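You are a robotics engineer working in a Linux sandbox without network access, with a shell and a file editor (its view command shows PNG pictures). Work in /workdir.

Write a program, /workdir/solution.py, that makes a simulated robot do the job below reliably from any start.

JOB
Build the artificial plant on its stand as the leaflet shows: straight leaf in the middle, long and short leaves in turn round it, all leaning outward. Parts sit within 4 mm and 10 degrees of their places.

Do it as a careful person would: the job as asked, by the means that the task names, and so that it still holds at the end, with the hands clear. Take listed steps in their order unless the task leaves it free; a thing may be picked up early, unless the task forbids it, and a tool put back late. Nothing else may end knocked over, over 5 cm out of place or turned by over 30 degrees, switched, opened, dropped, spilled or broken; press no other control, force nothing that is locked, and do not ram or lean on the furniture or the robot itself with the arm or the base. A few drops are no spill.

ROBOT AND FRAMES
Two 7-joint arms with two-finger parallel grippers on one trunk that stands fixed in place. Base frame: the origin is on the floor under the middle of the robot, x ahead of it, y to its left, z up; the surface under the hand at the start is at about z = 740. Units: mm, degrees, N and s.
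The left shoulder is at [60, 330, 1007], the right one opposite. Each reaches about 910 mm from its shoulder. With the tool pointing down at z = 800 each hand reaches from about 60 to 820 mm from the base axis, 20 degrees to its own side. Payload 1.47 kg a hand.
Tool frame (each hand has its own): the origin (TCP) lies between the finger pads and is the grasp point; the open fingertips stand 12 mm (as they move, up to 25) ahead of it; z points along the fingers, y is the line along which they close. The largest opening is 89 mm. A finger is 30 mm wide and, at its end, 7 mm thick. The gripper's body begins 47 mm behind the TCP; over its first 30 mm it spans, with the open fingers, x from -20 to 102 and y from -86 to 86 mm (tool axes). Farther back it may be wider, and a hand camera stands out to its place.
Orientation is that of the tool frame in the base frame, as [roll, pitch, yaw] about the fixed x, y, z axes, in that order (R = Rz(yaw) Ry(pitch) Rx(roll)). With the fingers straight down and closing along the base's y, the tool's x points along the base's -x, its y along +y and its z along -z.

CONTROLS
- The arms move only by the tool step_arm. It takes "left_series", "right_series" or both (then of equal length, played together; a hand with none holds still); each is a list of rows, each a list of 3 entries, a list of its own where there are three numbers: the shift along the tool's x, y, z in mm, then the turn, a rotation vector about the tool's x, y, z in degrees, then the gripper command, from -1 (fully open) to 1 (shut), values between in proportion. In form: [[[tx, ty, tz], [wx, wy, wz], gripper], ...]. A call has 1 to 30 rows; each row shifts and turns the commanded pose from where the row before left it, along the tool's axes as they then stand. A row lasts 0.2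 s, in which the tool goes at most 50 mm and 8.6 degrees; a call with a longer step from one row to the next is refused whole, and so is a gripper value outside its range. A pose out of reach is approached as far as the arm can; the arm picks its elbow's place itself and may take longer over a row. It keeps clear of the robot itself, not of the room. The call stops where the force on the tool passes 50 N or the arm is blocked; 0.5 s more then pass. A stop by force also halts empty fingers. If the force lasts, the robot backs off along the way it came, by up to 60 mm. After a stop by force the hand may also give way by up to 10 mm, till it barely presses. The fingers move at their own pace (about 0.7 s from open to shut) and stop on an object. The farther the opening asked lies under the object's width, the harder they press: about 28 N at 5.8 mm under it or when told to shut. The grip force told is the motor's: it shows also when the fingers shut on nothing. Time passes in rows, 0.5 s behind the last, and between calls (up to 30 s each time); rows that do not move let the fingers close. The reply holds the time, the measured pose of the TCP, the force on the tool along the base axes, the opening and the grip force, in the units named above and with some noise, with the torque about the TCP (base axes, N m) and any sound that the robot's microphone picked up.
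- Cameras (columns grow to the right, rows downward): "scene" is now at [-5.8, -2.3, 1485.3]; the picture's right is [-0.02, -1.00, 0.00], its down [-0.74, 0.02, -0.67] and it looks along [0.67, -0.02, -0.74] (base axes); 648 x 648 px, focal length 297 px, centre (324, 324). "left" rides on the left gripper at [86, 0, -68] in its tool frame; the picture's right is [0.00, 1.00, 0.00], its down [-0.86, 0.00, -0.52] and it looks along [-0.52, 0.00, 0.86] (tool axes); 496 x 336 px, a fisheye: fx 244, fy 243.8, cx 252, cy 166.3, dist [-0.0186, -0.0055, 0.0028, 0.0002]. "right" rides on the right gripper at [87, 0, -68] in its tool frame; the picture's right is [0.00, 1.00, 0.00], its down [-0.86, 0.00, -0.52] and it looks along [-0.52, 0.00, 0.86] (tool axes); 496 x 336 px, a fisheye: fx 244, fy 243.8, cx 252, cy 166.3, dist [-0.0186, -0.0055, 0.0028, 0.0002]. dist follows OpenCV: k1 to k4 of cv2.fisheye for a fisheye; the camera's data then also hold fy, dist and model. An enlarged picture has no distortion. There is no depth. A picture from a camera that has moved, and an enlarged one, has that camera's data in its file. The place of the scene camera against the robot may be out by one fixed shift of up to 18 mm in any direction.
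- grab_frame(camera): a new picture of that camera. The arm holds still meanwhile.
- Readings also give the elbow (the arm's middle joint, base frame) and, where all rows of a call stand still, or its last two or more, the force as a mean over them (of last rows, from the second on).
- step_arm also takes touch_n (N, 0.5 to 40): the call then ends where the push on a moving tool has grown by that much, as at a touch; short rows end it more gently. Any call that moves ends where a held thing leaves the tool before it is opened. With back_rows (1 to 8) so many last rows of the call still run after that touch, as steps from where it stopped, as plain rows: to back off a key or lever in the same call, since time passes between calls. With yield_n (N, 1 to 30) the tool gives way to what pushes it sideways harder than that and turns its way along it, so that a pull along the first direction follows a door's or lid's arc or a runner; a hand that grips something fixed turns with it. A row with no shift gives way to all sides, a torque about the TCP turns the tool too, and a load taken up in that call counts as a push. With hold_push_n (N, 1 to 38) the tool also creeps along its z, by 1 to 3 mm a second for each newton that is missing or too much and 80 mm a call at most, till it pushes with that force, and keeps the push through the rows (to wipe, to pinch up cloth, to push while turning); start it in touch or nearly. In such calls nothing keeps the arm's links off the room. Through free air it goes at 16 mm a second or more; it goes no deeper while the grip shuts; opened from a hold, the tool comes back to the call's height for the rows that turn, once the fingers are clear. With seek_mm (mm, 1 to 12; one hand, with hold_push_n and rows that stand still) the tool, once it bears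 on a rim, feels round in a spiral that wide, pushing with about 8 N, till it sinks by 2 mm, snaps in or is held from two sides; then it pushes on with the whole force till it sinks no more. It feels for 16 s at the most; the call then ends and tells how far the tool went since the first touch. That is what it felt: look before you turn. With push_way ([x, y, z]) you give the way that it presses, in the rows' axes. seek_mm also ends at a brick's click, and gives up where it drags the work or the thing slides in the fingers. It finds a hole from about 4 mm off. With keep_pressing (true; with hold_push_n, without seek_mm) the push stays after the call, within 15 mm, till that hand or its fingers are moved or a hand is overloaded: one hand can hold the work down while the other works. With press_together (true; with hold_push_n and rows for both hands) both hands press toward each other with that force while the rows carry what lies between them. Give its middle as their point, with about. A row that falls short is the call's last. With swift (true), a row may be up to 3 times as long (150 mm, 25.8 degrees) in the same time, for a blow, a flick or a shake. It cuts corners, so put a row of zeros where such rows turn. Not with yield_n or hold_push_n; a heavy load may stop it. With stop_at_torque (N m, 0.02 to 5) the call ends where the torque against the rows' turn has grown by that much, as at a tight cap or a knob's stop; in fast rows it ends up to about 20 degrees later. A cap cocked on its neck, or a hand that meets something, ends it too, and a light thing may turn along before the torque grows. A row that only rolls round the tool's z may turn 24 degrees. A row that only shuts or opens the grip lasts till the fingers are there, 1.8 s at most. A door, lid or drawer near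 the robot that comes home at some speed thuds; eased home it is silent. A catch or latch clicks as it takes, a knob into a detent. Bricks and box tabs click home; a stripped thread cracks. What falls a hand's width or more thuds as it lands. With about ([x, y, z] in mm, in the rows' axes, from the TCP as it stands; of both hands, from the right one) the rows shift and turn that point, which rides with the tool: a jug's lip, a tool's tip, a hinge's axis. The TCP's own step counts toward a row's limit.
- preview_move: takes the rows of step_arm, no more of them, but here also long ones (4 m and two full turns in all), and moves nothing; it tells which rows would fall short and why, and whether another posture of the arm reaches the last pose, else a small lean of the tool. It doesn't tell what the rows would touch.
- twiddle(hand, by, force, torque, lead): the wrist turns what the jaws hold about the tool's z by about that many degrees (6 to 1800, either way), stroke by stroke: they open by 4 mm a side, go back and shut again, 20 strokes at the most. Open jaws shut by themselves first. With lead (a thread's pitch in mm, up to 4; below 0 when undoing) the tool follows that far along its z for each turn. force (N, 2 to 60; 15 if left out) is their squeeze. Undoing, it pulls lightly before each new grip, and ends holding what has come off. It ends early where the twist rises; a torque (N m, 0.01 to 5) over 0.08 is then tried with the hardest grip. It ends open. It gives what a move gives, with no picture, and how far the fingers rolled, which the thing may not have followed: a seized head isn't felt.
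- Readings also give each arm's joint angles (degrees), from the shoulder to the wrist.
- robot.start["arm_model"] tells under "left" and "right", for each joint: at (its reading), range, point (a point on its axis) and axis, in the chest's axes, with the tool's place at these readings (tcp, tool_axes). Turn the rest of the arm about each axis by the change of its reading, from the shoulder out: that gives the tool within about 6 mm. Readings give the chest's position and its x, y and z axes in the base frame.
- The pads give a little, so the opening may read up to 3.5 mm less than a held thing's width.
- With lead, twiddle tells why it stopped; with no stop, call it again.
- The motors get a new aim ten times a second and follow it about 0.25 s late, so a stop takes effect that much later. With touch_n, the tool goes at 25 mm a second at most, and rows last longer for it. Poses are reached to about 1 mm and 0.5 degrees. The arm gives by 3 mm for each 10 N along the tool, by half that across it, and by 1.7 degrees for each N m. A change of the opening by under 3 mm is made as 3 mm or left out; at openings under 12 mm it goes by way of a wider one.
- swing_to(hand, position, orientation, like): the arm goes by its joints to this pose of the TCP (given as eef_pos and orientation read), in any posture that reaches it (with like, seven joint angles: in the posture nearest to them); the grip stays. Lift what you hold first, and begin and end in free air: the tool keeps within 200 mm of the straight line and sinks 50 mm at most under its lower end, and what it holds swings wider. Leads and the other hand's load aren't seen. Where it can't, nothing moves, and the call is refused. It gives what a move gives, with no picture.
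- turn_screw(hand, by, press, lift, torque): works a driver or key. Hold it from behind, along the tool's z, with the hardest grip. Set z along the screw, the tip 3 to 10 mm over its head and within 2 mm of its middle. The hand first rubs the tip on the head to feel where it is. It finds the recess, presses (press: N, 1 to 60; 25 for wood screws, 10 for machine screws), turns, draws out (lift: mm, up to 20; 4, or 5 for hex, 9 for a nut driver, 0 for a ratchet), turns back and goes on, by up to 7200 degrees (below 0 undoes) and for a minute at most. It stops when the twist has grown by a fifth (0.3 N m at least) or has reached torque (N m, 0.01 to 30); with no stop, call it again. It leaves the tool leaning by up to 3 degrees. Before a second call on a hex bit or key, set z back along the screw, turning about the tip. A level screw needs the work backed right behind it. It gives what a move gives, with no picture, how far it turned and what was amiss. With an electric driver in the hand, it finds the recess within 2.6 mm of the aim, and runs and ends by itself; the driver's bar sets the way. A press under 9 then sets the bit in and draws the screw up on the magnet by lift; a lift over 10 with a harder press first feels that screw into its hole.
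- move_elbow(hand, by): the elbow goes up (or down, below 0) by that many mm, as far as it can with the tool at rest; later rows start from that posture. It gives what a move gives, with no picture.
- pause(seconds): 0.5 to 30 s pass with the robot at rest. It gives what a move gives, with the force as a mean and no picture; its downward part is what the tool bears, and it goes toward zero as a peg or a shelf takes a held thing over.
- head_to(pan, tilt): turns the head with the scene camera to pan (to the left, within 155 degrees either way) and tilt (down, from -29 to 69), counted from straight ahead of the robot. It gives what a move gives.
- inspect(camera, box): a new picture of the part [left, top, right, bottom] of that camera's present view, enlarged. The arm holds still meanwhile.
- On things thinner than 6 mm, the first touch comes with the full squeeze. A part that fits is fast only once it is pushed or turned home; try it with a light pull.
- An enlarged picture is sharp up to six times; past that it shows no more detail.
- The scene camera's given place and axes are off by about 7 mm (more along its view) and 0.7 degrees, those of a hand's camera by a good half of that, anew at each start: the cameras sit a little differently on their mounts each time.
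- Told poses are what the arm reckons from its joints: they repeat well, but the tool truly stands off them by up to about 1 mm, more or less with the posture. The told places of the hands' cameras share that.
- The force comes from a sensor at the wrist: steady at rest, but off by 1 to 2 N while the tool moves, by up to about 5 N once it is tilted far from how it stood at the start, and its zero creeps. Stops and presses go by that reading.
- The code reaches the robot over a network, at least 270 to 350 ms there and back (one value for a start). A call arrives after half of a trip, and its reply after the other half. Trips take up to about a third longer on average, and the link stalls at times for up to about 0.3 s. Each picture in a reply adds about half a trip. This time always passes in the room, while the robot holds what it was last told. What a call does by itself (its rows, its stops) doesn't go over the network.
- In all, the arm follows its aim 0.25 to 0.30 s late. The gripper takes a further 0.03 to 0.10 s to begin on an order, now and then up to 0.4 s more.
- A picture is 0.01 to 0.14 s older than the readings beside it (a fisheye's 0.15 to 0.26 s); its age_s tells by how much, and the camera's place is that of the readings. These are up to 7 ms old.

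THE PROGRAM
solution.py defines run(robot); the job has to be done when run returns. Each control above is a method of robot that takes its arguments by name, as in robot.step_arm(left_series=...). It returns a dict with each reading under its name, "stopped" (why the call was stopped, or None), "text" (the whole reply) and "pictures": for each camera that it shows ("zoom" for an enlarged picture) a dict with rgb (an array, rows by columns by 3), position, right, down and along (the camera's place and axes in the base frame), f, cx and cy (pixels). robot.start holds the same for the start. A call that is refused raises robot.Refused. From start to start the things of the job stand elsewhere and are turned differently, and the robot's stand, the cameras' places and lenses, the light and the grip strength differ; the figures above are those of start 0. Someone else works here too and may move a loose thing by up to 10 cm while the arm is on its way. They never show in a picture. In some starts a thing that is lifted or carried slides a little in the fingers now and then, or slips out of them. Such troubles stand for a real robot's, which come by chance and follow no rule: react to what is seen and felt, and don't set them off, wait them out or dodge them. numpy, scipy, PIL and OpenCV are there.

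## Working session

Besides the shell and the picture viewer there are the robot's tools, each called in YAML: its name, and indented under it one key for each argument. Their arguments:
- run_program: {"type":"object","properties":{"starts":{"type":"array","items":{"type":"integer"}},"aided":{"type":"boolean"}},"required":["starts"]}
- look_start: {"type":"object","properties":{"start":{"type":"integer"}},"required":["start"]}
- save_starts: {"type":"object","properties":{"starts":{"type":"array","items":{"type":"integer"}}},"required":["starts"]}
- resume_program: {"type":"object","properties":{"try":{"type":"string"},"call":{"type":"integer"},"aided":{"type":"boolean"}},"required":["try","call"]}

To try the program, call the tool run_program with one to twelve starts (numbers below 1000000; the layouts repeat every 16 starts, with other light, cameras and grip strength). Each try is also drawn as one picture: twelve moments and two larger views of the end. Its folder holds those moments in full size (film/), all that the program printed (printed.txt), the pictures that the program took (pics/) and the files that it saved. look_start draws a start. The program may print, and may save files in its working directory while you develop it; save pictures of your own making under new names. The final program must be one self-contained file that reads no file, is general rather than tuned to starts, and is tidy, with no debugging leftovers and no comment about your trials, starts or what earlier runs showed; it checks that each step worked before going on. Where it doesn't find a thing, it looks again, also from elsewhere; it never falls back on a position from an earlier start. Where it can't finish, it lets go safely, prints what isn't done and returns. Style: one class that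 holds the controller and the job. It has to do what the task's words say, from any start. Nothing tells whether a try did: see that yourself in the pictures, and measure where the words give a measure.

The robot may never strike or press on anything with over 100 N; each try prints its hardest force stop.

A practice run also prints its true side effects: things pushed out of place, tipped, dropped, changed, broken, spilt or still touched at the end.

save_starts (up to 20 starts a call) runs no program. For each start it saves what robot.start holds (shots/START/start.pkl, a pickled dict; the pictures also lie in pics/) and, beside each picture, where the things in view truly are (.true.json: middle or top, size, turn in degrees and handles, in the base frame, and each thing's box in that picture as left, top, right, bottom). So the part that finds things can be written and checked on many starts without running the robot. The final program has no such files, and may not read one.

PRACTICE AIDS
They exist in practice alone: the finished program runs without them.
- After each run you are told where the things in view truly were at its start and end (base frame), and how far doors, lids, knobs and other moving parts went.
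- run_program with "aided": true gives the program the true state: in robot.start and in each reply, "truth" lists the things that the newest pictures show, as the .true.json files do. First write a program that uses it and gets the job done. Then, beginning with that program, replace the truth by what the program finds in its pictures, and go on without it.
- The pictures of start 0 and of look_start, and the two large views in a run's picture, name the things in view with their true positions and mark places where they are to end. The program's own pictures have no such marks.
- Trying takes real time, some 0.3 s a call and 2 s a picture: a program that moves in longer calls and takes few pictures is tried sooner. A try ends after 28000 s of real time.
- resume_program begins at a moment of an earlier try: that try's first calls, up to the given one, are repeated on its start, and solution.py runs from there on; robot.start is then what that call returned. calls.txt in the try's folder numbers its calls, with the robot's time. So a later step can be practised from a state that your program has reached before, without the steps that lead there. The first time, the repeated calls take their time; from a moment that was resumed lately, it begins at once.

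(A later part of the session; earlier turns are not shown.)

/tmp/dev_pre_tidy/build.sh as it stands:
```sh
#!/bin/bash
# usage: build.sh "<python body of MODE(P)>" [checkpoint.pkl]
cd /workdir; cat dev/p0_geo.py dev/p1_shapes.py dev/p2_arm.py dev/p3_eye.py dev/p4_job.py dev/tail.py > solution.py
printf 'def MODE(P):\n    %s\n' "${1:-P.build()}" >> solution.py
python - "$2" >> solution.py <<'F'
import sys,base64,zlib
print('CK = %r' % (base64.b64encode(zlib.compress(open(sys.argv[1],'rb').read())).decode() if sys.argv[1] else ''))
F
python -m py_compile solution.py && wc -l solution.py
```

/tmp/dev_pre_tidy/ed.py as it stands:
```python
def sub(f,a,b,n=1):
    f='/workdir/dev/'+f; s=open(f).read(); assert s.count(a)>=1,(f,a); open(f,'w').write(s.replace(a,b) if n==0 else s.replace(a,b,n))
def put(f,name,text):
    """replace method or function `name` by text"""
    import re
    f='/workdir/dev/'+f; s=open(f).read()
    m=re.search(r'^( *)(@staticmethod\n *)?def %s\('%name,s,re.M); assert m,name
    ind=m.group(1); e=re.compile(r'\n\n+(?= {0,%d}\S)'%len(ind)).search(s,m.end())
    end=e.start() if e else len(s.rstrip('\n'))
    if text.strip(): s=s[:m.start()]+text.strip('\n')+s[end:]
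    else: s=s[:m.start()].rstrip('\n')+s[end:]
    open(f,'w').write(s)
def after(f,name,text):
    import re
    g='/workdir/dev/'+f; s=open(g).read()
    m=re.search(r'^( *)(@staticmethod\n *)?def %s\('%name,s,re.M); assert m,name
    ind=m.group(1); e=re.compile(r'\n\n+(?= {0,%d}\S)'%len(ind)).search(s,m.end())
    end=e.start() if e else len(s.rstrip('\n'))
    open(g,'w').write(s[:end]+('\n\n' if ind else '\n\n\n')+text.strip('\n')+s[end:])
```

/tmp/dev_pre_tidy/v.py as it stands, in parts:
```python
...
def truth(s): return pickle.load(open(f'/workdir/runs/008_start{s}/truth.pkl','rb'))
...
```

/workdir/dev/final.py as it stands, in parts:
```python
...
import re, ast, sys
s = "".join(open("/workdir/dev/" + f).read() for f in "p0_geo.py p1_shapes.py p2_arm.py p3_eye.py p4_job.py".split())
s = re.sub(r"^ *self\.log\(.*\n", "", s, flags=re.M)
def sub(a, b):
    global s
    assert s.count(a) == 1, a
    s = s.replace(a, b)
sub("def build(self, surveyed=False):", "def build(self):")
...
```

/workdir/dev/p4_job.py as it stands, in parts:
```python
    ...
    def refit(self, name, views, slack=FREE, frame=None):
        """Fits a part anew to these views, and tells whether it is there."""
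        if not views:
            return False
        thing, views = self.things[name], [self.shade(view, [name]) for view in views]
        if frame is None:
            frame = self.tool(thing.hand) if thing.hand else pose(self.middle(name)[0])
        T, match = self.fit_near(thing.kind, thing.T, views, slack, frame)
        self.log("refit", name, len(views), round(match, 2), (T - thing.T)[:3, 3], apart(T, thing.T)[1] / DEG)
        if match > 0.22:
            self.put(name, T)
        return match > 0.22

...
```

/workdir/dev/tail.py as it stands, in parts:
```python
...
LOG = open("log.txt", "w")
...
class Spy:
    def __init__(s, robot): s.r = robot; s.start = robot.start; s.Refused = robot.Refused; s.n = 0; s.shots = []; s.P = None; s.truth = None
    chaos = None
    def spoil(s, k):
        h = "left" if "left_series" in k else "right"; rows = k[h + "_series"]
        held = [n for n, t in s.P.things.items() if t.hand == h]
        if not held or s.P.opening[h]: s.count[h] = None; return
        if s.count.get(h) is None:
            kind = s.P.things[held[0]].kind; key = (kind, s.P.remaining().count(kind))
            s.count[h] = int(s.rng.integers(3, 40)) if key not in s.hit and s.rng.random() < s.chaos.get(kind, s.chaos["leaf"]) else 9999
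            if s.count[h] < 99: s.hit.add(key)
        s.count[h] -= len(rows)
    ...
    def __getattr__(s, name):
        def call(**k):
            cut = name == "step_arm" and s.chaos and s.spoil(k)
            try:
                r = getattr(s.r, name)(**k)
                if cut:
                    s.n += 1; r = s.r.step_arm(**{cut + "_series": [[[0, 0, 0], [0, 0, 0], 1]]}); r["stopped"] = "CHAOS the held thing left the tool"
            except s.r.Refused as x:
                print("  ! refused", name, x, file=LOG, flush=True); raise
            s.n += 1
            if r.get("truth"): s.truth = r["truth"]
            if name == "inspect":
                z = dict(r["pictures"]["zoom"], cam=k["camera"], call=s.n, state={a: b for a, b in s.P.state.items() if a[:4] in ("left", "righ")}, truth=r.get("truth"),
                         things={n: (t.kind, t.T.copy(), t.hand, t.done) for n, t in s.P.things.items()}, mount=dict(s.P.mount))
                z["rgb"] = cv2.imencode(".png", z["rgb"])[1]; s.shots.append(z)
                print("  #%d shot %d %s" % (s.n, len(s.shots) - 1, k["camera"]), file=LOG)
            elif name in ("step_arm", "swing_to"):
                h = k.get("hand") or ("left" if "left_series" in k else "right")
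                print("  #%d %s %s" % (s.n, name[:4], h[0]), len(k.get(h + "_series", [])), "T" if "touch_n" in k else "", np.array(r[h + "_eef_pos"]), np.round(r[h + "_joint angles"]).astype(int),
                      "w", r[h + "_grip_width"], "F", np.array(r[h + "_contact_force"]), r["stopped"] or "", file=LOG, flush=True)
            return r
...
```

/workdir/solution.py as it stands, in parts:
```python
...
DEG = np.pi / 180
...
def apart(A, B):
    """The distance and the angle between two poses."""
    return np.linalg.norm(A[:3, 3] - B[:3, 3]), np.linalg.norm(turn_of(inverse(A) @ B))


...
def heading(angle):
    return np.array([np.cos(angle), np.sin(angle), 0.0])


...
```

run_program:
  starts: [67,69,70,71,73,74,75,76,77,82]

```text
start 67: the program ran to its end; ended at 1855 s after 789 calls; force stops 0; side effects: none; picture: runs/029_start67/film.png
truly, at the start (base frame, mm): three-legged plant stand middle [514.0, 121.0, 774.0], turned -82.0 degrees; clay pot middle [562.0, 318.0, 789.0], turned 20.0 degrees; cement weight middle [650.0, 546.0, 766.0], turned 70.0 degrees; pebble disc middle [433.0, -81.0, 761.0], turned 167.0 degrees; long leaf middle [647.0, -133.0, 748.0], turned -26.0 degrees; short leaf middle [898.0, 415.0, 751.0], turned 49.0 degrees; long leaf middle [738.0, -222.0, 766.0], turned -88.0 degrees; short leaf middle [698.0, 296.0, 751.0], turned 16.0 degrees; long leaf middle [633.0, -384.0, 746.0], turned -9.0 degrees; short leaf middle [709.0, 74.0, 751.0], turned 132.0 degrees; straight leaf middle [554.0, -323.0, 745.0], turned 117.0 degrees; long leaf rack middle [740.0, -207.0, 754.0], turned -91.0 degrees; short leaf rack middle [755.0, 335.0, 754.0], turned -90.0 degrees
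truly, at the end (base frame, mm): three-legged plant stand middle [338.0, 3.0, 774.0], turned -104.0 degrees; clay pot middle [353.0, 2.0, 830.0], turned 4.0 degrees; cement weight middle [353.0, 3.0, 813.0], turned -54.0 degrees; pebble disc middle [353.0, 3.0, 864.0], turned -106.0 degrees; long leaf middle [366.0, -51.0, 936.0], turned 14.0 degrees; short leaf middle [311.0, -38.0, 914.0], turned -46.0 degrees; long leaf middle [392.0, 41.0, 936.0], turned 134.0 degrees; short leaf middle [407.0, -13.0, 914.0], turned 74.0 degrees; long leaf middle [299.0, 18.0, 936.0], turned -106.0 degrees; short leaf middle [338.0, 59.0, 914.0], turned -166.0 degrees; straight leaf middle [353.0, 3.0, 967.0], turned -106.0 degrees
Looking again: the stand has moved.
The plant is built.

start 69: the program ran to its end; ended at 1583 s after 668 calls; force stops 0; side effects: none; picture: runs/029_start69/film.png
truly, at the start (base frame, mm): three-legged plant stand middle [542.0, 65.0, 774.0], turned -161.0 degrees; clay pot middle [620.0, 240.0, 789.0], turned -90.0 degrees; cement weight middle [641.0, 380.0, 766.0], turned 157.0 degrees; pebble disc middle [482.0, -145.0, 761.0], turned -115.0 degrees; long leaf middle [714.0, -71.0, 748.0], turned 75.0 degrees; short leaf middle [408.0, 308.0, 751.0], turned -40.0 degrees; long leaf middle [796.0, -286.0, 748.0], turned 153.0 degrees; short leaf middle [775.0, 221.0, 814.0], turned 91.0 degrees; long leaf middle [681.0, -396.0, 748.0], turned 144.0 degrees; short leaf middle [755.0, 130.0, 761.0], turned 37.0 degrees; straight leaf middle [528.0, -370.0, 745.0], turned 118.0 degrees
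truly, at the end (base frame, mm): three-legged plant stand middle [341.0, 11.0, 774.0], turned -142.0 degrees; clay pot middle [352.0, 0.0, 830.0], turned 170.0 degrees; cement weight middle [354.0, -1.0, 813.0], turned 157.0 degrees; pebble disc middle [353.0, -1.0, 864.0], turned -141.0 degrees; long leaf middle [318.0, 42.0, 936.0], turned -141.0 degrees; short leaf middle [389.0, -45.0, 914.0], turned 39.0 degrees; long leaf middle [407.0, 7.0, 936.0], turned 99.0 degrees; short leaf middle [296.0, -9.0, 914.0], turned -81.0 degrees; long leaf middle [332.0, -52.0, 936.0], turned -21.0 degrees; short leaf middle [374.0, 54.0, 914.0], turned 159.0 degrees; straight leaf middle [353.0, -1.0, 967.0], turned -141.0 degrees
The plant is built.

start 70: the program ran to its end; ended at 1825 s after 767 calls; force stops 0; side effects: none; picture: runs/029_start70/film.png
truly, at the start (base frame, mm): three-legged plant stand middle [650.0, -103.0, 774.0], turned -92.0 degrees; clay pot middle [574.0, 53.0, 789.0], turned 4.0 degrees; cement weight middle [576.0, 230.0, 766.0], turned -50.0 degrees; pebble disc middle [465.0, -228.0, 761.0], turned 48.0 degrees; long leaf middle [646.0, -209.0, 746.0], turned -140.0 degrees; short leaf middle [749.0, 255.0, 751.0], turned 72.0 degrees; long leaf middle [717.0, -391.0, 836.0], turned 85.0 degrees; short leaf middle [699.0, 118.0, 751.0], turned -17.0 degrees; long leaf middle [522.0, -401.0, 746.0], turned -56.0 degrees; short leaf middle [744.0, -49.0, 745.0], turned -11.0 degrees; straight leaf middle [571.0, -462.0, 745.0], turned 151.0 degrees; long leaf rack middle [700.0, -417.0, 754.0], turned -95.0 degrees; short leaf rack middle [755.0, 135.0, 754.0], turned -90.0 degrees
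truly, at the end (base frame, mm): three-legged plant stand middle [339.0, 6.0, 774.0], turned -112.0 degrees; clay pot middle [351.0, 0.0, 830.0], turned -51.0 degrees; cement weight middle [352.0, 0.0, 813.0], turned -111.0 degrees; pebble disc middle [350.0, 0.0, 864.0], turned 67.0 degrees; long leaf middle [394.0, 34.0, 936.0], turned 127.0 degrees; short leaf middle [304.0, -35.0, 914.0], turned -53.0 degrees; long leaf middle [299.0, 22.0, 936.0], turned -113.0 degrees; short leaf middle [343.0, 58.0, 914.0], turned -173.0 degrees; long leaf middle [357.0, -55.0, 936.0], turned 7.0 degrees; short leaf middle [404.0, -22.0, 914.0], turned 67.0 degrees; straight leaf middle [350.0, 0.0, 967.0], turned 127.0 degrees
Looking again: the fingers missed the short leaf 3.
Looking again: the long leaf 3 was not brought to the other hand.
The plant is built.

start 71: the program ran to its end; ended at 1765 s after 713 calls; force stops 0; side effects: none; picture: runs/029_start71/film.png
truly, at the start (base frame, mm): three-legged plant stand middle [709.0, 43.0, 774.0], turned 88.0 degrees; clay pot middle [488.0, 130.0, 789.0], turned -106.0 degrees; cement weight middle [541.0, 385.0, 766.0], turned -68.0 degrees; pebble disc middle [462.0, -66.0, 761.0], turned -77.0 degrees; long leaf middle [740.0, -188.0, 836.0], turned 90.0 degrees; short leaf middle [871.0, 377.0, 751.0], turned -178.0 degrees; long leaf middle [512.0, -275.0, 748.0], turned -26.0 degrees; short leaf middle [739.0, 201.0, 751.0], turned 148.0 degrees; long leaf middle [650.0, -382.0, 748.0], turned -173.0 degrees; short leaf middle [669.0, -211.0, 751.0], turned -15.0 degrees; straight leaf middle [758.0, -329.0, 770.0], turned 94.0 degrees
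truly, at the end (base frame, mm): three-legged plant stand middle [362.0, 3.0, 774.0], turned 108.0 degrees; clay pot middle [350.0, -2.0, 830.0], turned -133.0 degrees; cement weight middle [350.0, -2.0, 813.0], turned -107.0 degrees; pebble disc middle [349.0, -2.0, 864.0], turned -72.0 degrees; long leaf middle [309.0, 35.0, 936.0], turned -132.0 degrees; short leaf middle [294.0, -19.0, 914.0], turned -72.0 degrees; long leaf middle [402.0, 15.0, 936.0], turned 108.0 degrees; short leaf middle [361.0, 55.0, 914.0], turned 168.0 degrees; long leaf middle [337.0, -56.0, 936.0], turned -12.0 degrees; short leaf middle [393.0, -41.0, 914.0], turned 48.0 degrees; straight leaf middle [349.0, -1.0, 967.0], turned -13.0 degrees
Looking again: the weight was not brought to its place.
The plant is built.

start 73: the program ran to its end; ended at 1632 s after 675 calls; force stops 0; side effects: none; picture: runs/029_start73/film.png
truly, at the start (base frame, mm): three-legged plant stand middle [528.0, 74.0, 774.0], turned 13.0 degrees; clay pot middle [544.0, 321.0, 789.0], turned -159.0 degrees; cement weight middle [590.0, 522.0, 766.0], turned -179.0 degrees; pebble disc middle [536.0, -115.0, 761.0], turned 2.0 degrees; long leaf middle [676.0, 77.0, 748.0], turned 164.0 degrees; short leaf middle [740.0, 523.0, 751.0], turned -74.0 degrees; long leaf middle [788.0, -126.0, 748.0], turned -11.0 degrees; short leaf middle [773.0, 335.0, 814.0], turned 90.0 degrees; long leaf middle [634.0, -266.0, 748.0], turned -144.0 degrees; short leaf middle [761.0, 123.0, 751.0], turned -47.0 degrees; straight leaf middle [654.0, -339.0, 745.0], turned -121.0 degrees; long leaf rack middle [725.0, -170.0, 754.0], turned -90.0 degrees
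truly, at the end (base frame, mm): three-legged plant stand middle [356.0, -10.0, 774.0], turned 33.0 degrees; clay pot middle [347.0, 1.0, 830.0], turned -155.0 degrees; cement weight middle [347.0, 0.0, 813.0], turned 161.0 degrees; pebble disc middle [347.0, 1.0, 864.0], turned -26.0 degrees; long leaf middle [293.0, -2.0, 936.0], turned -86.0 degrees; short leaf middle [315.0, 49.0, 914.0], turned -146.0 degrees; long leaf middle [372.0, 51.0, 936.0], turned 154.0 degrees; short leaf middle [322.0, -50.0, 914.0], turned -26.0 degrees; long leaf middle [377.0, -45.0, 936.0], turned 34.0 degrees; short leaf middle [404.0, 5.0, 914.0], turned 94.0 degrees; straight leaf middle [347.0, 1.0, 967.0], turned 154.0 degrees
The plant is built.

start 74: the program ran to its end; ended at 1846 s after 782 calls; force stops 0; side effects: none; picture: runs/029_start74/film.png
truly, at the start (base frame, mm): three-legged plant stand middle [647.0, 100.0, 774.0], turned -90.0 degrees; clay pot middle [626.0, 263.0, 789.0], turned -170.0 degrees; cement weight middle [558.0, 463.0, 766.0], turned -51.0 degrees; pebble disc middle [543.0, -73.0, 761.0], turned 29.0 degrees; long leaf middle [551.0, 82.0, 748.0], turned 62.0 degrees; short leaf middle [753.0, 465.0, 751.0], turned 83.0 degrees; long leaf middle [698.0, -55.0, 766.0], turned -99.0 degrees; short leaf middle [779.0, 362.0, 814.0], turned 94.0 degrees; long leaf middle [628.0, -212.0, 746.0], turned -5.0 degrees; short leaf middle [769.0, 87.0, 751.0], turned 158.0 degrees; straight leaf middle [720.0, -386.0, 745.0], turned 129.0 degrees; long leaf rack middle [708.0, -123.0, 754.0], turned -88.0 degrees
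truly, at the end (base frame, mm): three-legged plant stand middle [337.0, -5.0, 774.0], turned -70.0 degrees; clay pot middle [348.0, 1.0, 830.0], turned 152.0 degrees; cement weight middle [347.0, 1.0, 813.0], turned -139.0 degrees; pebble disc middle [348.0, 1.0, 864.0], turned -11.0 degrees; long leaf middle [358.0, 56.0, 936.0], turned 169.0 degrees; short leaf middle [402.0, 21.0, 914.0], turned 109.0 degrees; long leaf middle [295.0, -16.0, 936.0], turned -71.0 degrees; short leaf middle [336.0, -54.0, 914.0], turned -11.0 degrees; long leaf middle [390.0, -35.0, 936.0], turned 49.0 degrees; short leaf middle [304.0, 40.0, 914.0], turned -131.0 degrees; straight leaf middle [347.0, 1.0, 967.0], turned 169.0 degrees
Looking again: the fingers missed the weight.
Looking again: the short leaf 1 was not brought to the other hand.
The plant is built.

start 75: the program ran to its end; ended at 1761 s after 719 calls; force stops 0; side effects: none; picture: runs/029_start75/film.png
truly, at the start (base frame, mm): three-legged plant stand middle [647.0, 0.0, 774.0], turned -90.0 degrees; clay pot middle [561.0, 162.0, 789.0], turned 1.0 degrees; cement weight middle [474.0, 309.0, 766.0], turned 130.0 degrees; pebble disc middle [444.0, -78.0, 761.0], turned 77.0 degrees; long leaf middle [778.0, -152.0, 748.0], turned 17.0 degrees; short leaf middle [797.0, 361.0, 751.0], turned 87.0 degrees; long leaf middle [598.0, -226.0, 748.0], turned -8.0 degrees; short leaf middle [777.0, 244.0, 814.0], turned 99.0 degrees; long leaf middle [740.0, -298.0, 836.0], turned 90.0 degrees; short leaf middle [706.0, 204.0, 751.0], turned 3.0 degrees; straight leaf middle [578.0, -372.0, 745.0], turned -59.0 degrees
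truly, at the end (base frame, mm): three-legged plant stand middle [339.0, 4.0, 774.0], turned -110.0 degrees; clay pot middle [350.0, 0.0, 830.0], turned -22.0 degrees; cement weight middle [348.0, 1.0, 813.0], turned 125.0 degrees; pebble disc middle [350.0, 0.0, 864.0], turned 70.0 degrees; long leaf middle [393.0, 36.0, 936.0], turned 130.0 degrees; short leaf middle [340.0, 56.0, 914.0], turned -170.0 degrees; long leaf middle [360.0, -54.0, 936.0], turned 10.0 degrees; short leaf middle [307.0, -37.0, 914.0], turned -47.0 degrees; long leaf middle [298.0, 19.0, 936.0], turned -110.0 degrees; short leaf middle [404.0, -19.0, 914.0], turned 70.0 degrees; straight leaf middle [350.0, 0.0, 967.0], turned 131.0 degrees
The plant is built.

start 76: the program ran to its end; ended at 1672 s after 682 calls; force stops 0; side effects: none; picture: runs/029_start76/film.png
truly, at the start (base frame, mm): three-legged plant stand middle [615.0, 10.0, 774.0], turned 38.0 degrees; clay pot middle [620.0, 190.0, 789.0], turned -90.0 degrees; cement weight middle [750.0, 436.0, 766.0], turned -111.0 degrees; pebble disc middle [445.0, -195.0, 761.0], turned 149.0 degrees; long leaf middle [651.0, -161.0, 748.0], turned -53.0 degrees; short leaf middle [582.0, 334.0, 751.0], turned -147.0 degrees; long leaf middle [672.0, -221.0, 749.0], turned 0.0 degrees; short leaf middle [855.0, 217.0, 814.0], turned 94.0 degrees; long leaf middle [614.0, -329.0, 748.0], turned 154.0 degrees; short leaf middle [859.0, 162.0, 814.0], turned 94.0 degrees; straight leaf middle [725.0, -353.0, 849.0], turned -90.0 degrees
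truly, at the end (base frame, mm): three-legged plant stand middle [354.0, -12.0, 774.0], turned 18.0 degrees; clay pot middle [351.0, 0.0, 830.0], turned -159.0 degrees; cement weight middle [352.0, 0.0, 813.0], turned -154.0 degrees; pebble disc middle [350.0, -1.0, 864.0], turned 138.0 degrees; long leaf middle [387.0, 40.0, 936.0], turned 138.0 degrees; short leaf middle [333.0, 55.0, 914.0], turned -162.0 degrees; long leaf middle [296.0, 12.0, 936.0], turned -102.0 degrees; short leaf middle [407.0, -14.0, 914.0], turned 78.0 degrees; long leaf middle [367.0, -54.0, 936.0], turned 18.0 degrees; short leaf middle [312.0, -43.0, 914.0], turned -42.0 degrees; straight leaf middle [350.0, -1.0, 967.0], turned 18.0 degrees
The plant is built.

start 77: the program ran to its end; ended at 2498 s after 1011 calls; force stops 0; side effects: none; picture: runs/029_start77/film.png
truly, at the start (base frame, mm): three-legged plant stand middle [636.0, 114.0, 774.0], turned -91.0 degrees; clay pot middle [458.0, 188.0, 789.0], turned 152.0 degrees; cement weight middle [539.0, 463.0, 766.0], turned -143.0 degrees; pebble disc middle [461.0, -12.0, 761.0], turned 148.0 degrees; long leaf middle [759.0, 110.0, 748.0], turned -37.0 degrees; short leaf middle [685.0, 480.0, 751.0], turned -67.0 degrees; long leaf middle [663.0, -44.0, 748.0], turned 174.0 degrees; short leaf middle [773.0, 335.0, 814.0], turned 90.0 degrees; long leaf middle [688.0, -332.0, 746.0], turned 86.0 degrees; short leaf middle [805.0, 255.0, 751.0], turned -179.0 degrees; straight leaf middle [630.0, -242.0, 745.0], turned -37.0 degrees; long leaf rack middle [730.0, -176.0, 754.0], turned -90.0 degrees; short leaf rack middle [755.0, 335.0, 754.0], turned -90.0 degrees
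truly, at the end (base frame, mm): three-legged plant stand middle [339.0, 5.0, 774.0], turned -111.0 degrees; clay pot middle [350.0, 0.0, 830.0], turned -179.0 degrees; cement weight middle [351.0, 0.0, 813.0], turned 113.0 degrees; pebble disc middle [350.0, -1.0, 864.0], turned 129.0 degrees; long leaf middle [299.0, 19.0, 936.0], turned -111.0 degrees; short leaf middle [342.0, 56.0, 914.0], turned -171.0 degrees; long leaf middle [394.0, 33.0, 936.0], turned 129.0 degrees; short leaf middle [405.0, -22.0, 914.0], turned 69.0 degrees; long leaf middle [359.0, -56.0, 936.0], turned 9.0 degrees; short leaf middle [306.0, -37.0, 914.0], turned -51.0 degrees; straight leaf middle [350.0, -2.0, 967.0], turned 128.0 degrees
Looking again: the stand slipped out.
Looking again: the weight slipped out.
Looking again: the short leaf 2 was not brought to its place.
The plant is built.

start 82: the program ran to its end; ended at 1744 s after 725 calls; force stops 0; side effects: none; picture: runs/029_start82/film.png
truly, at the start (base frame, mm): three-legged plant stand middle [676.0, -34.0, 774.0], turned 144.0 degrees; clay pot middle [620.0, 190.0, 789.0], turned -90.0 degrees; cement weight middle [559.0, 356.0, 766.0], turned -159.0 degrees; pebble disc middle [524.0, -225.0, 761.0], turned -174.0 degrees; long leaf middle [480.0, 28.0, 748.0], turned -19.0 degrees; short leaf middle [742.0, 427.0, 751.0], turned 173.0 degrees; long leaf middle [786.0, -216.0, 746.0], turned 175.0 degrees; short leaf middle [773.0, 235.0, 814.0], turned 90.0 degrees; long leaf middle [693.0, -367.0, 755.0], turned -155.0 degrees; short leaf middle [701.0, 144.0, 751.0], turned 18.0 degrees; straight leaf middle [790.0, -396.0, 745.0], turned 120.0 degrees; short leaf rack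 middle [755.0, 235.0, 754.0], turned -90.0 degrees; long leaf rack middle [725.0, -270.0, 754.0], turned -90.0 degrees
truly, at the end (base frame, mm): three-legged plant stand middle [361.0, 14.0, 774.0], turned 124.0 degrees; clay pot middle [352.0, 8.0, 830.0], turned -162.0 degrees; cement weight middle [350.0, 9.0, 813.0], turned 115.0 degrees; pebble disc middle [352.0, 9.0, 864.0], turned -116.0 degrees; long leaf middle [303.0, 34.0, 936.0], turned -116.0 degrees; short leaf middle [404.0, -17.0, 914.0], turned 64.0 degrees; long leaf middle [356.0, -47.0, 936.0], turned 4.0 degrees; short leaf middle [303.0, -24.0, 914.0], turned -56.0 degrees; long leaf middle [398.0, 39.0, 936.0], turned 124.0 degrees; short leaf middle [348.0, 67.0, 914.0], turned -176.0 degrees; straight leaf middle [352.0, 9.0, 967.0], turned 124.0 degrees
Looking again: the long leaf 1 has moved.
The plant is built.
```

```bash
cd /workdir; export OMP_NUM_THREADS=1 OPENBLAS_NUM_THREADS=1; ls runs/029_start67 | grep -v "^ck" | tr '\n' ' '; ls runs/029_start67/film | head -5; grep -rl "truly" runs/029_start67 | head; for s in 67 69; do echo "-- $s"; dev/lg 029_start$s | sed -n '/== stack \[pot/,/== advance \[short/p' | grep "refit\|above\|==\|calibrate" | cut -c1-110; done
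```

```text
calls.txt film film.png log.txt pics printed.txt shots.pkl solution.py 00_0s.png
01_55s.png
02_96s.png
03_177s.png
04_287s.png
-- 67
== stack [pot] @ 195
refit stand 2 0.42 [-0.9 0.4 0. ] 0.00
refit pot 3 0.56 [ 2.3 -1.9 0. ] 1.41
above 1.16
refit stand 3 0.43 [ 1.3 -1.5 0. ] 0.09
refit pot 3 0.59 [0.8 0.4 0. ] 1.20
refit pot 3 0.57 [-0. 2.4 0. ] 0.00
== advance [pot] @ 223
refit stand 3 0.39 [-0.2 0.3 0. ] 0.29
refit pot 3 0.61 [-1.1 -0.3 0.5] 2.38
refit pot 3 0.46 [-0.3 1.9 0. ] 0.00
== advance [weight] @ 232
refit weight 2 0.44 [-0.9 0.6 0. ] 9.26
refit weight 1 0.37 [ 0.1 -0. 0. ] 0.03
== stack [weight] @ 244
refit pot 2 0.53 [0.2 1.1 0. ] 0.00
refit weight 3 0.39 [ 0.2 -0.7 1.6] 1.67
above 2.16
refit weight 2 0.58 [ 3.2 -0.2 0.7] 1.09
refit weight 2 0.52 [ 3.6 -0.1 0. ] 0.00
== advance [disc] @ 268
refit disc 2 0.92 [-0.1 -0.2 0. ] 0.01
refit disc 1 0.87 [ 0.1 -0.1 0. ] 0.01
== stack [disc] @ 283
refit pot 2 0.48 [ 3.2 -0.3 0. ] 0.00
refit disc 3 0.54 [0.5 0.7 0.7] 0.43
above 0.71
refit disc 2 0.88 [-0.5 -0.6 0.3] 0.50
calibrate 8 0.34 [353. 2.6 868.2] [ 0. 0. 57.3] [[[-3.1 2.1 -0.2] [-0.2 0.3 -0.1]] [[ 1.9 2.4 -9.6] [ 0.2 -0.4
== advance [short] @ 322
-- 69
== stack [pot] @ 103
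refit stand 2 0.44 [-0.4 0.3 0. ] 0.00
refit pot 3 0.56 [ 1.7 -2.9 -6.1] 1.93
above -1.16
refit stand 3 0.38 [-1.3 0.6 0. ] 0.41
refit pot 3 0.58 [ 0.4 0.2 -0.7] 0.65
refit pot 3 0.47 [ 1.9 -0. 0. ] 0.00
== advance [weight] @ 128
refit weight 2 0.34 [ 0.7 -0.9 0. ] 8.10
refit weight 1 0.30 [ 0.6 -0.3 0. ] 0.14
== stack [weight] @ 140
refit pot 2 0.45 [ 1.9 -1.7 0. ] 0.00
refit weight 3 0.31 [-0.8 -0.2 -0.4] 3.18
above 0.65
refit weight 2 0.44 [ 3.1 -1. 0.4] 2.15
refit weight 2 0.44 [ 2.9 -1.1 0. ] 0.00
== advance [disc] @ 162
refit disc 2 0.87 [0.1 0.4 0. ] 0.05
refit disc 1 0.75 [-1.2 0.3 0. ] 0.00
== stack [disc] @ 174
refit pot 2 0.46 [ 1.9 -0.9 0. ] 0.00
refit disc 3 0.62 [ 1.1 -0.3 -1.6] 0.87
above -1.80
refit disc 2 0.92 [ 0.8 -0.1 -1.3] 0.33
calibrate 8 0.71 [353.4 -1.1 867.1] [-0.1 0.1 57.3] [[[-3.1 -1.9 -3.1] [ 0.5 0.1 -0.1]] [[-0.1 4.5 4.1] [ 0. -
== advance [short] @ 218
```

```bash
cd /workdir; cat > /tmp/pot.py <<'EOF'
import numpy as np
D="""27_51 334 2 -102 345 0;27_53 344 12 -141 349 4;27_54 340 4 -112 351 2;27_55 359 5 108 350 2;27_57 348 -11 -12 350 1;27_58 339 -5 -70 350 -1;27_59 337 -5 -70 348 1;27_60 354 -11 18 350 1;27_61 338 -5 -70 349 0;27_49 339 4 -110 351 1;28_49 340 -4 -70 352 1;28_52 338 -4 -76 351 0;28_56 365 -12 13 363 0;28_62 346 -12 -18 351 0;28_63 361 27 125 351 20;28_64 351 4 -110 363 1;28_66 361 8 124 350 1;28_65 337 2 -110 348 -2;28_68 338 -4 -77 351 0;28_72 365 -14 13 362 0;28_78 347 -12 -17 352 -1;28_79 360 24 125 350 16;29_67 338 3 -104 353 2;29_69 341 11 -142 352 0;29_70 339 6 -112 351 0;29_71 362 3 108 350 -2;29_73 356 -10 33 347 1;29_74 337 -5 -70 348 1;29_75 339 4 -110 350 0;29_76 354 -12 18 351 0;29_77 339 5 -111 350 0;29_82 361 14 124 352 8"""
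for r in D.split(';'):
    n,*v=r.split(); x,y,t,px,py=map(float,v); a=np.radians(t-90); e=np.array([px-x,py-y])+12.3*np.array([np.cos(a),np.sin(a)])
    print(n,e.round(1),'%.1f'%np.hypot(*e),'dir to leg %.0f'%((np.degrees(np.arctan2(e[1],e[0])-a)+60)%120-60),end=' | ')
EOF
python /tmp/pot.py; cat shots/0/pics/*scene.true.json 2>/dev/null | head -c 600
```

```text
27_51 [-1.   0.6] 1.2 dir to leg -16 | 27_53 [-2.7  1.6] 3.2 dir to leg 21 | 27_54 [-0.4  2.6] 2.6 dir to leg -59 | 27_55 [2.7 0.8] 2.8 dir to leg -1 | 27_57 [-0.6 -0. ] 0.6 dir to leg 45 | 27_58 [-0.6 -0.2] 0.6 dir to leg 0 | 27_59 [-0.6  1.8] 1.9 dir to leg 27 | 27_60 [-0.2  0.3] 0.4 dir to leg -45 | 27_61 [-0.6  0.8] 1.0 dir to leg 45 | 27_49 [0.4 1.2] 1.3 dir to leg 30 | 28_49 [0.4 0.8] 0.9 dir to leg -19 | 28_52 [1.1 1. ] 1.5 dir to leg -30 | 28_56 [0.8 0. ] 0.8 dir to leg -42 | 28_62 [1.2 0.3] 1.2 dir to leg 2 | 28_63 [0.1 0.1] 0.1 dir to leg 1 | 28_64 [0.4 1.2] 1.3 dir to leg 30 | 28_66 [-0.8 -0.1] 0.8 dir to leg 35 | 28_65 [-0.6  0.2] 0.6 dir to leg -0 | 28_68 [1.  1.2] 1.6 dir to leg -22 | 28_72 [-0.2  2. ] 2.0 dir to leg 54 | 28_78 [ 1.4 -0.8] 1.6 dir to leg -42 | 28_79 [ 0.1 -0.9] 0.9 dir to leg -0 | 29_67 [3.1 2. ] 3.6 dir to leg -13 | 29_69 [ 3.4 -1.3] 3.7 dir to leg -29 | 29_70 [ 0.6 -1.4] 1.5 dir to leg 15 | 29_71 [-0.3 -1.2] 1.2 dir to leg -2 | 29_73 [-2.3  0.7] 2.4 dir to leg -20 | 29_74 [-0.6  1.8] 1.9 dir to leg 27 | 29_75 [-0.6  0.2] 0.6 dir to leg -0 | 29_76 [0.8 0.3] 0.9 dir to leg -27 | 29_77 [-0.5 -0.6] 0.8 dir to leg -48 | 29_82 [1.2 0.9] 1.5 dir to leg 2 | {"time_s": 0.0, "things": [{"name": "three-legged plant stand", "centre": [705.0, -63.0, 774.0], "size": [142.0, 137.0, 70.0], "yaw": -90.0, "tilt": 0, "foot_top_z": [739.0, 809.0], "box": [320, 288, 360, 327]}, {"name": "clay pot",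 "centre": [679.0, 103.0, 789.0], "size": [132.0, 132.0, 98.0], "yaw": 15.0, "tilt": 0, "foot_top_z": [740.0, 838.0], "box": [269, 283, 311, 329]}, {"name": "cement weight", "centre": [525.0, 340.0, 766.0], "size": [90.0, 90.0, 52.0], "yaw": -4.0, "tilt": 0, "foot_top_z": [740.0, 792.0], "box": [194, 340, 227, 368]}, {"name": "pebble disc", "centre": [537.0, -179.0,
```

```bash
cd /workdir; export OMP_NUM_THREADS=1 OPENBLAS_NUM_THREADS=1
python - <<'EOF'
exec(open('/workdir/dev/ed.py').read())
sub('tail.py','''            if r.get("truth"): s.truth = r["truth"]
''','''            if r.get("truth"):
                s.truth = r["truth"]; tt = {t["name"].split()[-1]: t for t in (s.truth["things"] if isinstance(s.truth, dict) else s.truth)}
                line = " ".join("%s %s" % (n, (np.array(tt[n]["centre"]) - (n == "stand") * 12.3 * heading((tt[n]["yaw"] - 90) * DEG))[:2]) for n in ("stand", "pot", "weight", "disc") if n in tt and tt[n]["centre"][0] < 400)
                if line != getattr(s, "line", ""): print("truth", s.n, line, file=LOG)
                s.line = line
''')
sub('tail.py','''    chaos = None
''','''    chaos = None; line = ""
''')
sub('p4_job.py','''round(match, 2), (T - thing.T)[:3, 3], apart(T, thing.T)[1] / DEG)''','''round(match, 2), (T - thing.T)[:3, 3], apart(T, thing.T)[1] / DEG, T[:2, 3])''')
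EOF
dev/build.sh "globals().update(STEPS=STEPS); P.review = lambda: 0; r = P.remaining; P.insert = P.hand_over = P.push = None; a = P.advance; P.advance = lambda k: a(k) if k in TARGETS else 1 / 0; P.build()"
```

```text
1803 solution.py
```

run_program:
  starts: [67,69,53,55]
  aided: true

```text
start 67: the program ran to its end; ended at 690 s after 281 calls; force stops 0; side effects: none; picture: runs/030_start67/film.png
truly, at the start (base frame, mm): three-legged plant stand middle [514.0, 121.0, 774.0], turned -82.0 degrees; clay pot middle [562.0, 318.0, 789.0], turned 20.0 degrees; cement weight middle [650.0, 546.0, 766.0], turned 70.0 degrees; pebble disc middle [433.0, -81.0, 761.0], turned 167.0 degrees; long leaf middle [647.0, -133.0, 748.0], turned -26.0 degrees; short leaf middle [898.0, 415.0, 751.0], turned 49.0 degrees; long leaf middle [738.0, -222.0, 766.0], turned -88.0 degrees; short leaf middle [698.0, 296.0, 751.0], turned 16.0 degrees; long leaf middle [633.0, -384.0, 746.0], turned -9.0 degrees; short leaf middle [709.0, 74.0, 751.0], turned 132.0 degrees; straight leaf middle [554.0, -323.0, 745.0], turned 117.0 degrees; long leaf rack middle [740.0, -207.0, 754.0], turned -91.0 degrees; short leaf rack middle [755.0, 335.0, 754.0], turned -90.0 degrees
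truly, at the end (base frame, mm): three-legged plant stand middle [337.0, 3.0, 774.0], turned -102.0 degrees; clay pot middle [350.0, 1.0, 830.0], turned -20.0 degrees; cement weight middle [349.0, 2.0, 813.0], turned -20.0 degrees; pebble disc middle [350.0, 2.0, 864.0], turned 79.0 degrees; long leaf middle [647.0, -133.0, 748.0], turned -26.0 degrees; short leaf middle [898.0, 415.0, 751.0], turned 49.0 degrees; long leaf middle [738.0, -222.0, 766.0], turned -88.0 degrees; short leaf middle [698.0, 296.0, 751.0], turned 16.0 degrees; long leaf middle [633.0, -384.0, 746.0], turned -9.0 degrees; short leaf middle [709.0, 74.0, 751.0], turned 132.0 degrees; straight leaf middle [554.0, -323.0, 745.0], turned 117.0 degrees
                                                          ~~^~~
ZeroDivisionError: division by zero

start 69: the program ran to its end; ended at 540 s after 216 calls; force stops 0; side effects: none; picture: runs/030_start69/film.png
truly, at the start (base frame, mm): three-legged plant stand middle [542.0, 65.0, 774.0], turned -161.0 degrees; clay pot middle [620.0, 240.0, 789.0], turned -90.0 degrees; cement weight middle [641.0, 380.0, 766.0], turned 157.0 degrees; pebble disc middle [482.0, -145.0, 761.0], turned -115.0 degrees; long leaf middle [714.0, -71.0, 748.0], turned 75.0 degrees; short leaf middle [408.0, 308.0, 751.0], turned -40.0 degrees; long leaf middle [796.0, -286.0, 748.0], turned 153.0 degrees; short leaf middle [775.0, 221.0, 814.0], turned 91.0 degrees; long leaf middle [681.0, -396.0, 748.0], turned 144.0 degrees; short leaf middle [755.0, 130.0, 761.0], turned 37.0 degrees; straight leaf middle [528.0, -370.0, 745.0], turned 118.0 degrees
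truly, at the end (base frame, mm): three-legged plant stand middle [342.0, 11.0, 774.0], turned -141.0 degrees; clay pot middle [351.0, -1.0, 830.0], turned 172.0 degrees; cement weight middle [353.0, -2.0, 813.0], turned 108.0 degrees; pebble disc middle [352.0, -2.0, 864.0], turned -81.0 degrees; long leaf middle [714.0, -71.0, 748.0], turned 75.0 degrees; short leaf middle [408.0, 308.0, 751.0], turned -40.0 degrees; long leaf middle [796.0, -286.0, 748.0], turned 153.0 degrees; short leaf middle [775.0, 221.0, 814.0], turned 91.0 degrees; long leaf middle [681.0, -396.0, 748.0], turned 144.0 degrees; short leaf middle [755.0, 130.0, 761.0], turned 37.0 degrees; straight leaf middle [528.0, -370.0, 745.0], turned 118.0 degrees
                                                          ~~^~~
ZeroDivisionError: division by zero

start 53: the program ran to its end; ended at 529 s after 214 calls; force stops 0; side effects: none; picture: runs/030_start53/film.png
truly, at the start (base frame, mm): three-legged plant stand middle [542.0, 65.0, 774.0], turned -161.0 degrees; clay pot middle [620.0, 240.0, 789.0], turned -90.0 degrees; cement weight middle [641.0, 380.0, 766.0], turned 157.0 degrees; pebble disc middle [482.0, -145.0, 761.0], turned -115.0 degrees; long leaf middle [714.0, -71.0, 748.0], turned 75.0 degrees; short leaf middle [408.0, 308.0, 751.0], turned -40.0 degrees; long leaf middle [796.0, -286.0, 748.0], turned 153.0 degrees; short leaf middle [775.0, 221.0, 814.0], turned 91.0 degrees; long leaf middle [681.0, -396.0, 748.0], turned 144.0 degrees; short leaf middle [755.0, 130.0, 761.0], turned 37.0 degrees; straight leaf middle [528.0, -370.0, 745.0], turned 118.0 degrees; long leaf rack middle [663.0, -231.0, 754.0], turned -94.0 degrees
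truly, at the end (base frame, mm): three-legged plant stand middle [344.0, 9.0, 774.0], turned -141.0 degrees; clay pot middle [351.0, -1.0, 830.0], turned 168.0 degrees; cement weight middle [350.0, 1.0, 813.0], turned 63.0 degrees; pebble disc middle [351.0, 0.0, 864.0], turned -88.0 degrees; long leaf middle [714.0, -71.0, 748.0], turned 75.0 degrees; short leaf middle [408.0, 308.0, 751.0], turned -40.0 degrees; long leaf middle [796.0, -286.0, 748.0], turned 153.0 degrees; short leaf middle [775.0, 221.0, 814.0], turned 91.0 degrees; long leaf middle [681.0, -396.0, 748.0], turned 144.0 degrees; short leaf middle [755.0, 130.0, 761.0], turned 37.0 degrees; straight leaf middle [528.0, -370.0, 745.0], turned 118.0 degrees
                                                          ~~^~~
ZeroDivisionError: division by zero

start 55: the program ran to its end; ended at 688 s after 284 calls; force stops 0; side effects: none; picture: runs/030_start55/film.png
truly, at the start (base frame, mm): three-legged plant stand middle [709.0, 43.0, 774.0], turned 88.0 degrees; clay pot middle [488.0, 130.0, 789.0], turned -106.0 degrees; cement weight middle [541.0, 385.0, 766.0], turned -68.0 degrees; pebble disc middle [462.0, -66.0, 761.0], turned -77.0 degrees; long leaf middle [740.0, -188.0, 836.0], turned 90.0 degrees; short leaf middle [871.0, 377.0, 751.0], turned -178.0 degrees; long leaf middle [512.0, -275.0, 748.0], turned -26.0 degrees; short leaf middle [739.0, 201.0, 751.0], turned 148.0 degrees; long leaf middle [650.0, -382.0, 748.0], turned -173.0 degrees; short leaf middle [669.0, -211.0, 751.0], turned -15.0 degrees; straight leaf middle [758.0, -329.0, 770.0], turned 94.0 degrees; short leaf rack middle [701.0, 293.0, 754.0], turned -103.0 degrees; long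 leaf rack middle [725.0, -270.0, 754.0], turned -90.0 degrees; plant leaflet middle [919.0, 0.0, 873.0], turned -90.0 degrees
truly, at the end (base frame, mm): three-legged plant stand middle [361.0, 4.0, 774.0], turned 108.0 degrees; clay pot middle [349.0, -3.0, 830.0], turned -127.0 degrees; cement weight middle [347.0, -3.0, 813.0], turned -84.0 degrees; pebble disc middle [348.0, -3.0, 864.0], turned -71.0 degrees; long leaf middle [740.0, -188.0, 836.0], turned 90.0 degrees; short leaf middle [871.0, 377.0, 751.0], turned -178.0 degrees; long leaf middle [512.0, -275.0, 748.0], turned -26.0 degrees; short leaf middle [739.0, 201.0, 751.0], turned 148.0 degrees; long leaf middle [650.0, -382.0, 748.0], turned -173.0 degrees; short leaf middle [669.0, -211.0, 751.0], turned -15.0 degrees; straight leaf middle [758.0, -329.0, 770.0], turned 94.0 degrees; long leaf rack middle [725.0, -270.0, 754.0], turned -90.0 degrees
Looking again: the weight slipped out.
                                                          ~~^~~
ZeroDivisionError: division by zero
```

```bash
cd /workdir; for s in 69 53 55; do echo "-- $s"; dev/lg 030_start$s | sed -n '/== stack \[pot/,/== advance \[short/p' | grep "refit \(stand\|pot\)\|above\|== stack\|^truth" | awk '/^truth/ {k=$0; sub(/^truth [0-9]* /,"",k); if (k==last) next; last=k} {print}' | sed -e 's/^refit \([a-z]*\) \([0-9]\) \([0-9.]*\) .*\] [0-9.]* \[/\1 \2 \3 [/' | cut -c1-100 | head -24; done
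```

```text
-- 69
== stack [pot] @ 102
truth 105 stand [349.7 1.4] pot [351. -3.]
truth 106 stand [349.7 1.4] pot [352. -3.]
truth 109 stand [349.7 1.4] pot [351. -3.]
truth 111 stand [349.7 1.4] pot [352. -3.]
stand 2 0.42 [350.8 -0.2]
pot 3 0.55 [352. -3.4]
truth 113 stand [349.7 1.4] pot [351. -1.]
truth 114 stand [349.7 1.4] pot [351. 0.]
above -1.44
stand 3 0.37 [351. -0.4]
pot 3 0.57 [352.2 -1.3]
pot 3 0.47 [352.3 -1.6]
== stack [weight] @ 138
truth 140 stand [349.7 1.4] pot [351. 0.] weight [378. 37.]
truth 141 stand [349.7 1.4] pot [351. 0.] weight [352. -1.]
truth 142 stand [349.7 1.4] pot [351. 0.] weight [352. 0.]
truth 144 stand [349.7 1.4] pot [351. 0.] weight [353. 0.]
truth 147 stand [349.7 1.4] pot [351. 0.] weight [353. -1.]
truth 148 stand [349.7 1.4] pot [351. 0.] weight [353. 0.]
pot 2 0.43 [352. -2.]
truth 150 stand [349.7 1.4] pot [351. 0.] weight [353. -2.]
truth 151 stand [349.7 1.4] pot [351. 0.] weight [353. -1.]
truth 152 stand [349.7 1.4] pot [351. 0.] weight [352. 0.]
-- 53
== stack [pot] @ 103
truth 105 stand [351.7 -0.6] pot [378. 38.]
truth 106 stand [351.7 -0.6] pot [377. 39.]
truth 107 stand [351.7 -0.6] pot [351. -3.]
truth 109 stand [351.7 -0.6] pot [351. -2.]
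truth 110 stand [351.7 -0.6] pot [351. -3.]
stand 2 0.39 [350.6 -0.1]
pot 3 0.49 [350.4 -2.9]
truth 113 stand [351.7 -0.6] pot [351. -1.]
truth 114 stand [351.7 -0.6] pot [351. 0.]
truth 115 stand [351.7 -0.6] pot [351. -1.]
above 0.50
truth 116 stand [351.7 -0.6] pot [352. -1.]
stand 3 0.38 [351.3 -0.3]
pot 3 0.62 [350.8 -0.4]
pot 3 0.45 [351.1 -0.6]
== stack [weight] @ 139
truth 140 stand [351.7 -0.6] pot [352. -1.] weight [398. 40.]
truth 141 stand [351.7 -0.6] pot [352. -1.] weight [351. -1.]
truth 142 stand [351.7 -0.6] pot [352. -1.] weight [351. 0.]
pot 2 0.45 [350.4 -0.2]
truth 149 stand [351.7 -0.6] pot [352. -1.] weight [350. -1.]
truth 150 stand [351.7 -0.6] pot [352. -1.] weight [350. 0.]
truth 151 stand [351.7 -0.6] pot [351. -1.] weight [350. 1.]
-- 55
== stack [pot] @ 124
truth 126 stand [349.3 0.2] pot [385. 36.]
truth 127 stand [349.3 0.2] pot [349. -1.]
truth 128 stand [349.3 0.2] pot [350. -1.]
stand 2 0.36 [348.4 0.9]
pot 3 0.45 [349.4 -2. ]
truth 134 stand [349.3 0.2] pot [349. 2.]
truth 135 stand [349.3 0.2] pot [348. 1.]
truth 136 stand [349.3 0.2] pot [349. 1.]
above 2.63
truth 137 stand [349.3 0.2] pot [349. 0.]
stand 3 0.34 [350. -0.4]
pot 3 0.51 [349.3 -0.2]
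pot 3 0.42 [349.5 -0.2]
== stack [weight] @ 207
truth 209 stand [349.3 0.2] pot [349. 0.] weight [320. 22.]
truth 210 stand [349.3 0.2] pot [349. 0.] weight [350. 0.]
truth 211 stand [349.3 0.2] pot [349. 0.] weight [349. 0.]
truth 212 stand [349.3 0.2] pot [349. 0.] weight [350. 0.]
pot 2 0.44 [347.8 0.1]
truth 218 stand [349.3 0.2] pot [349. 0.] weight [349. 1.]
truth 219 stand [349.3 0.2] pot [349. 0.] weight [347. 0.]
truth 220 stand [349.3 0.2] pot [349. 0.] weight [347. -1.]
truth 221 stand [349.3 0.2] pot [349. 0.] weight [347. 0.]
```

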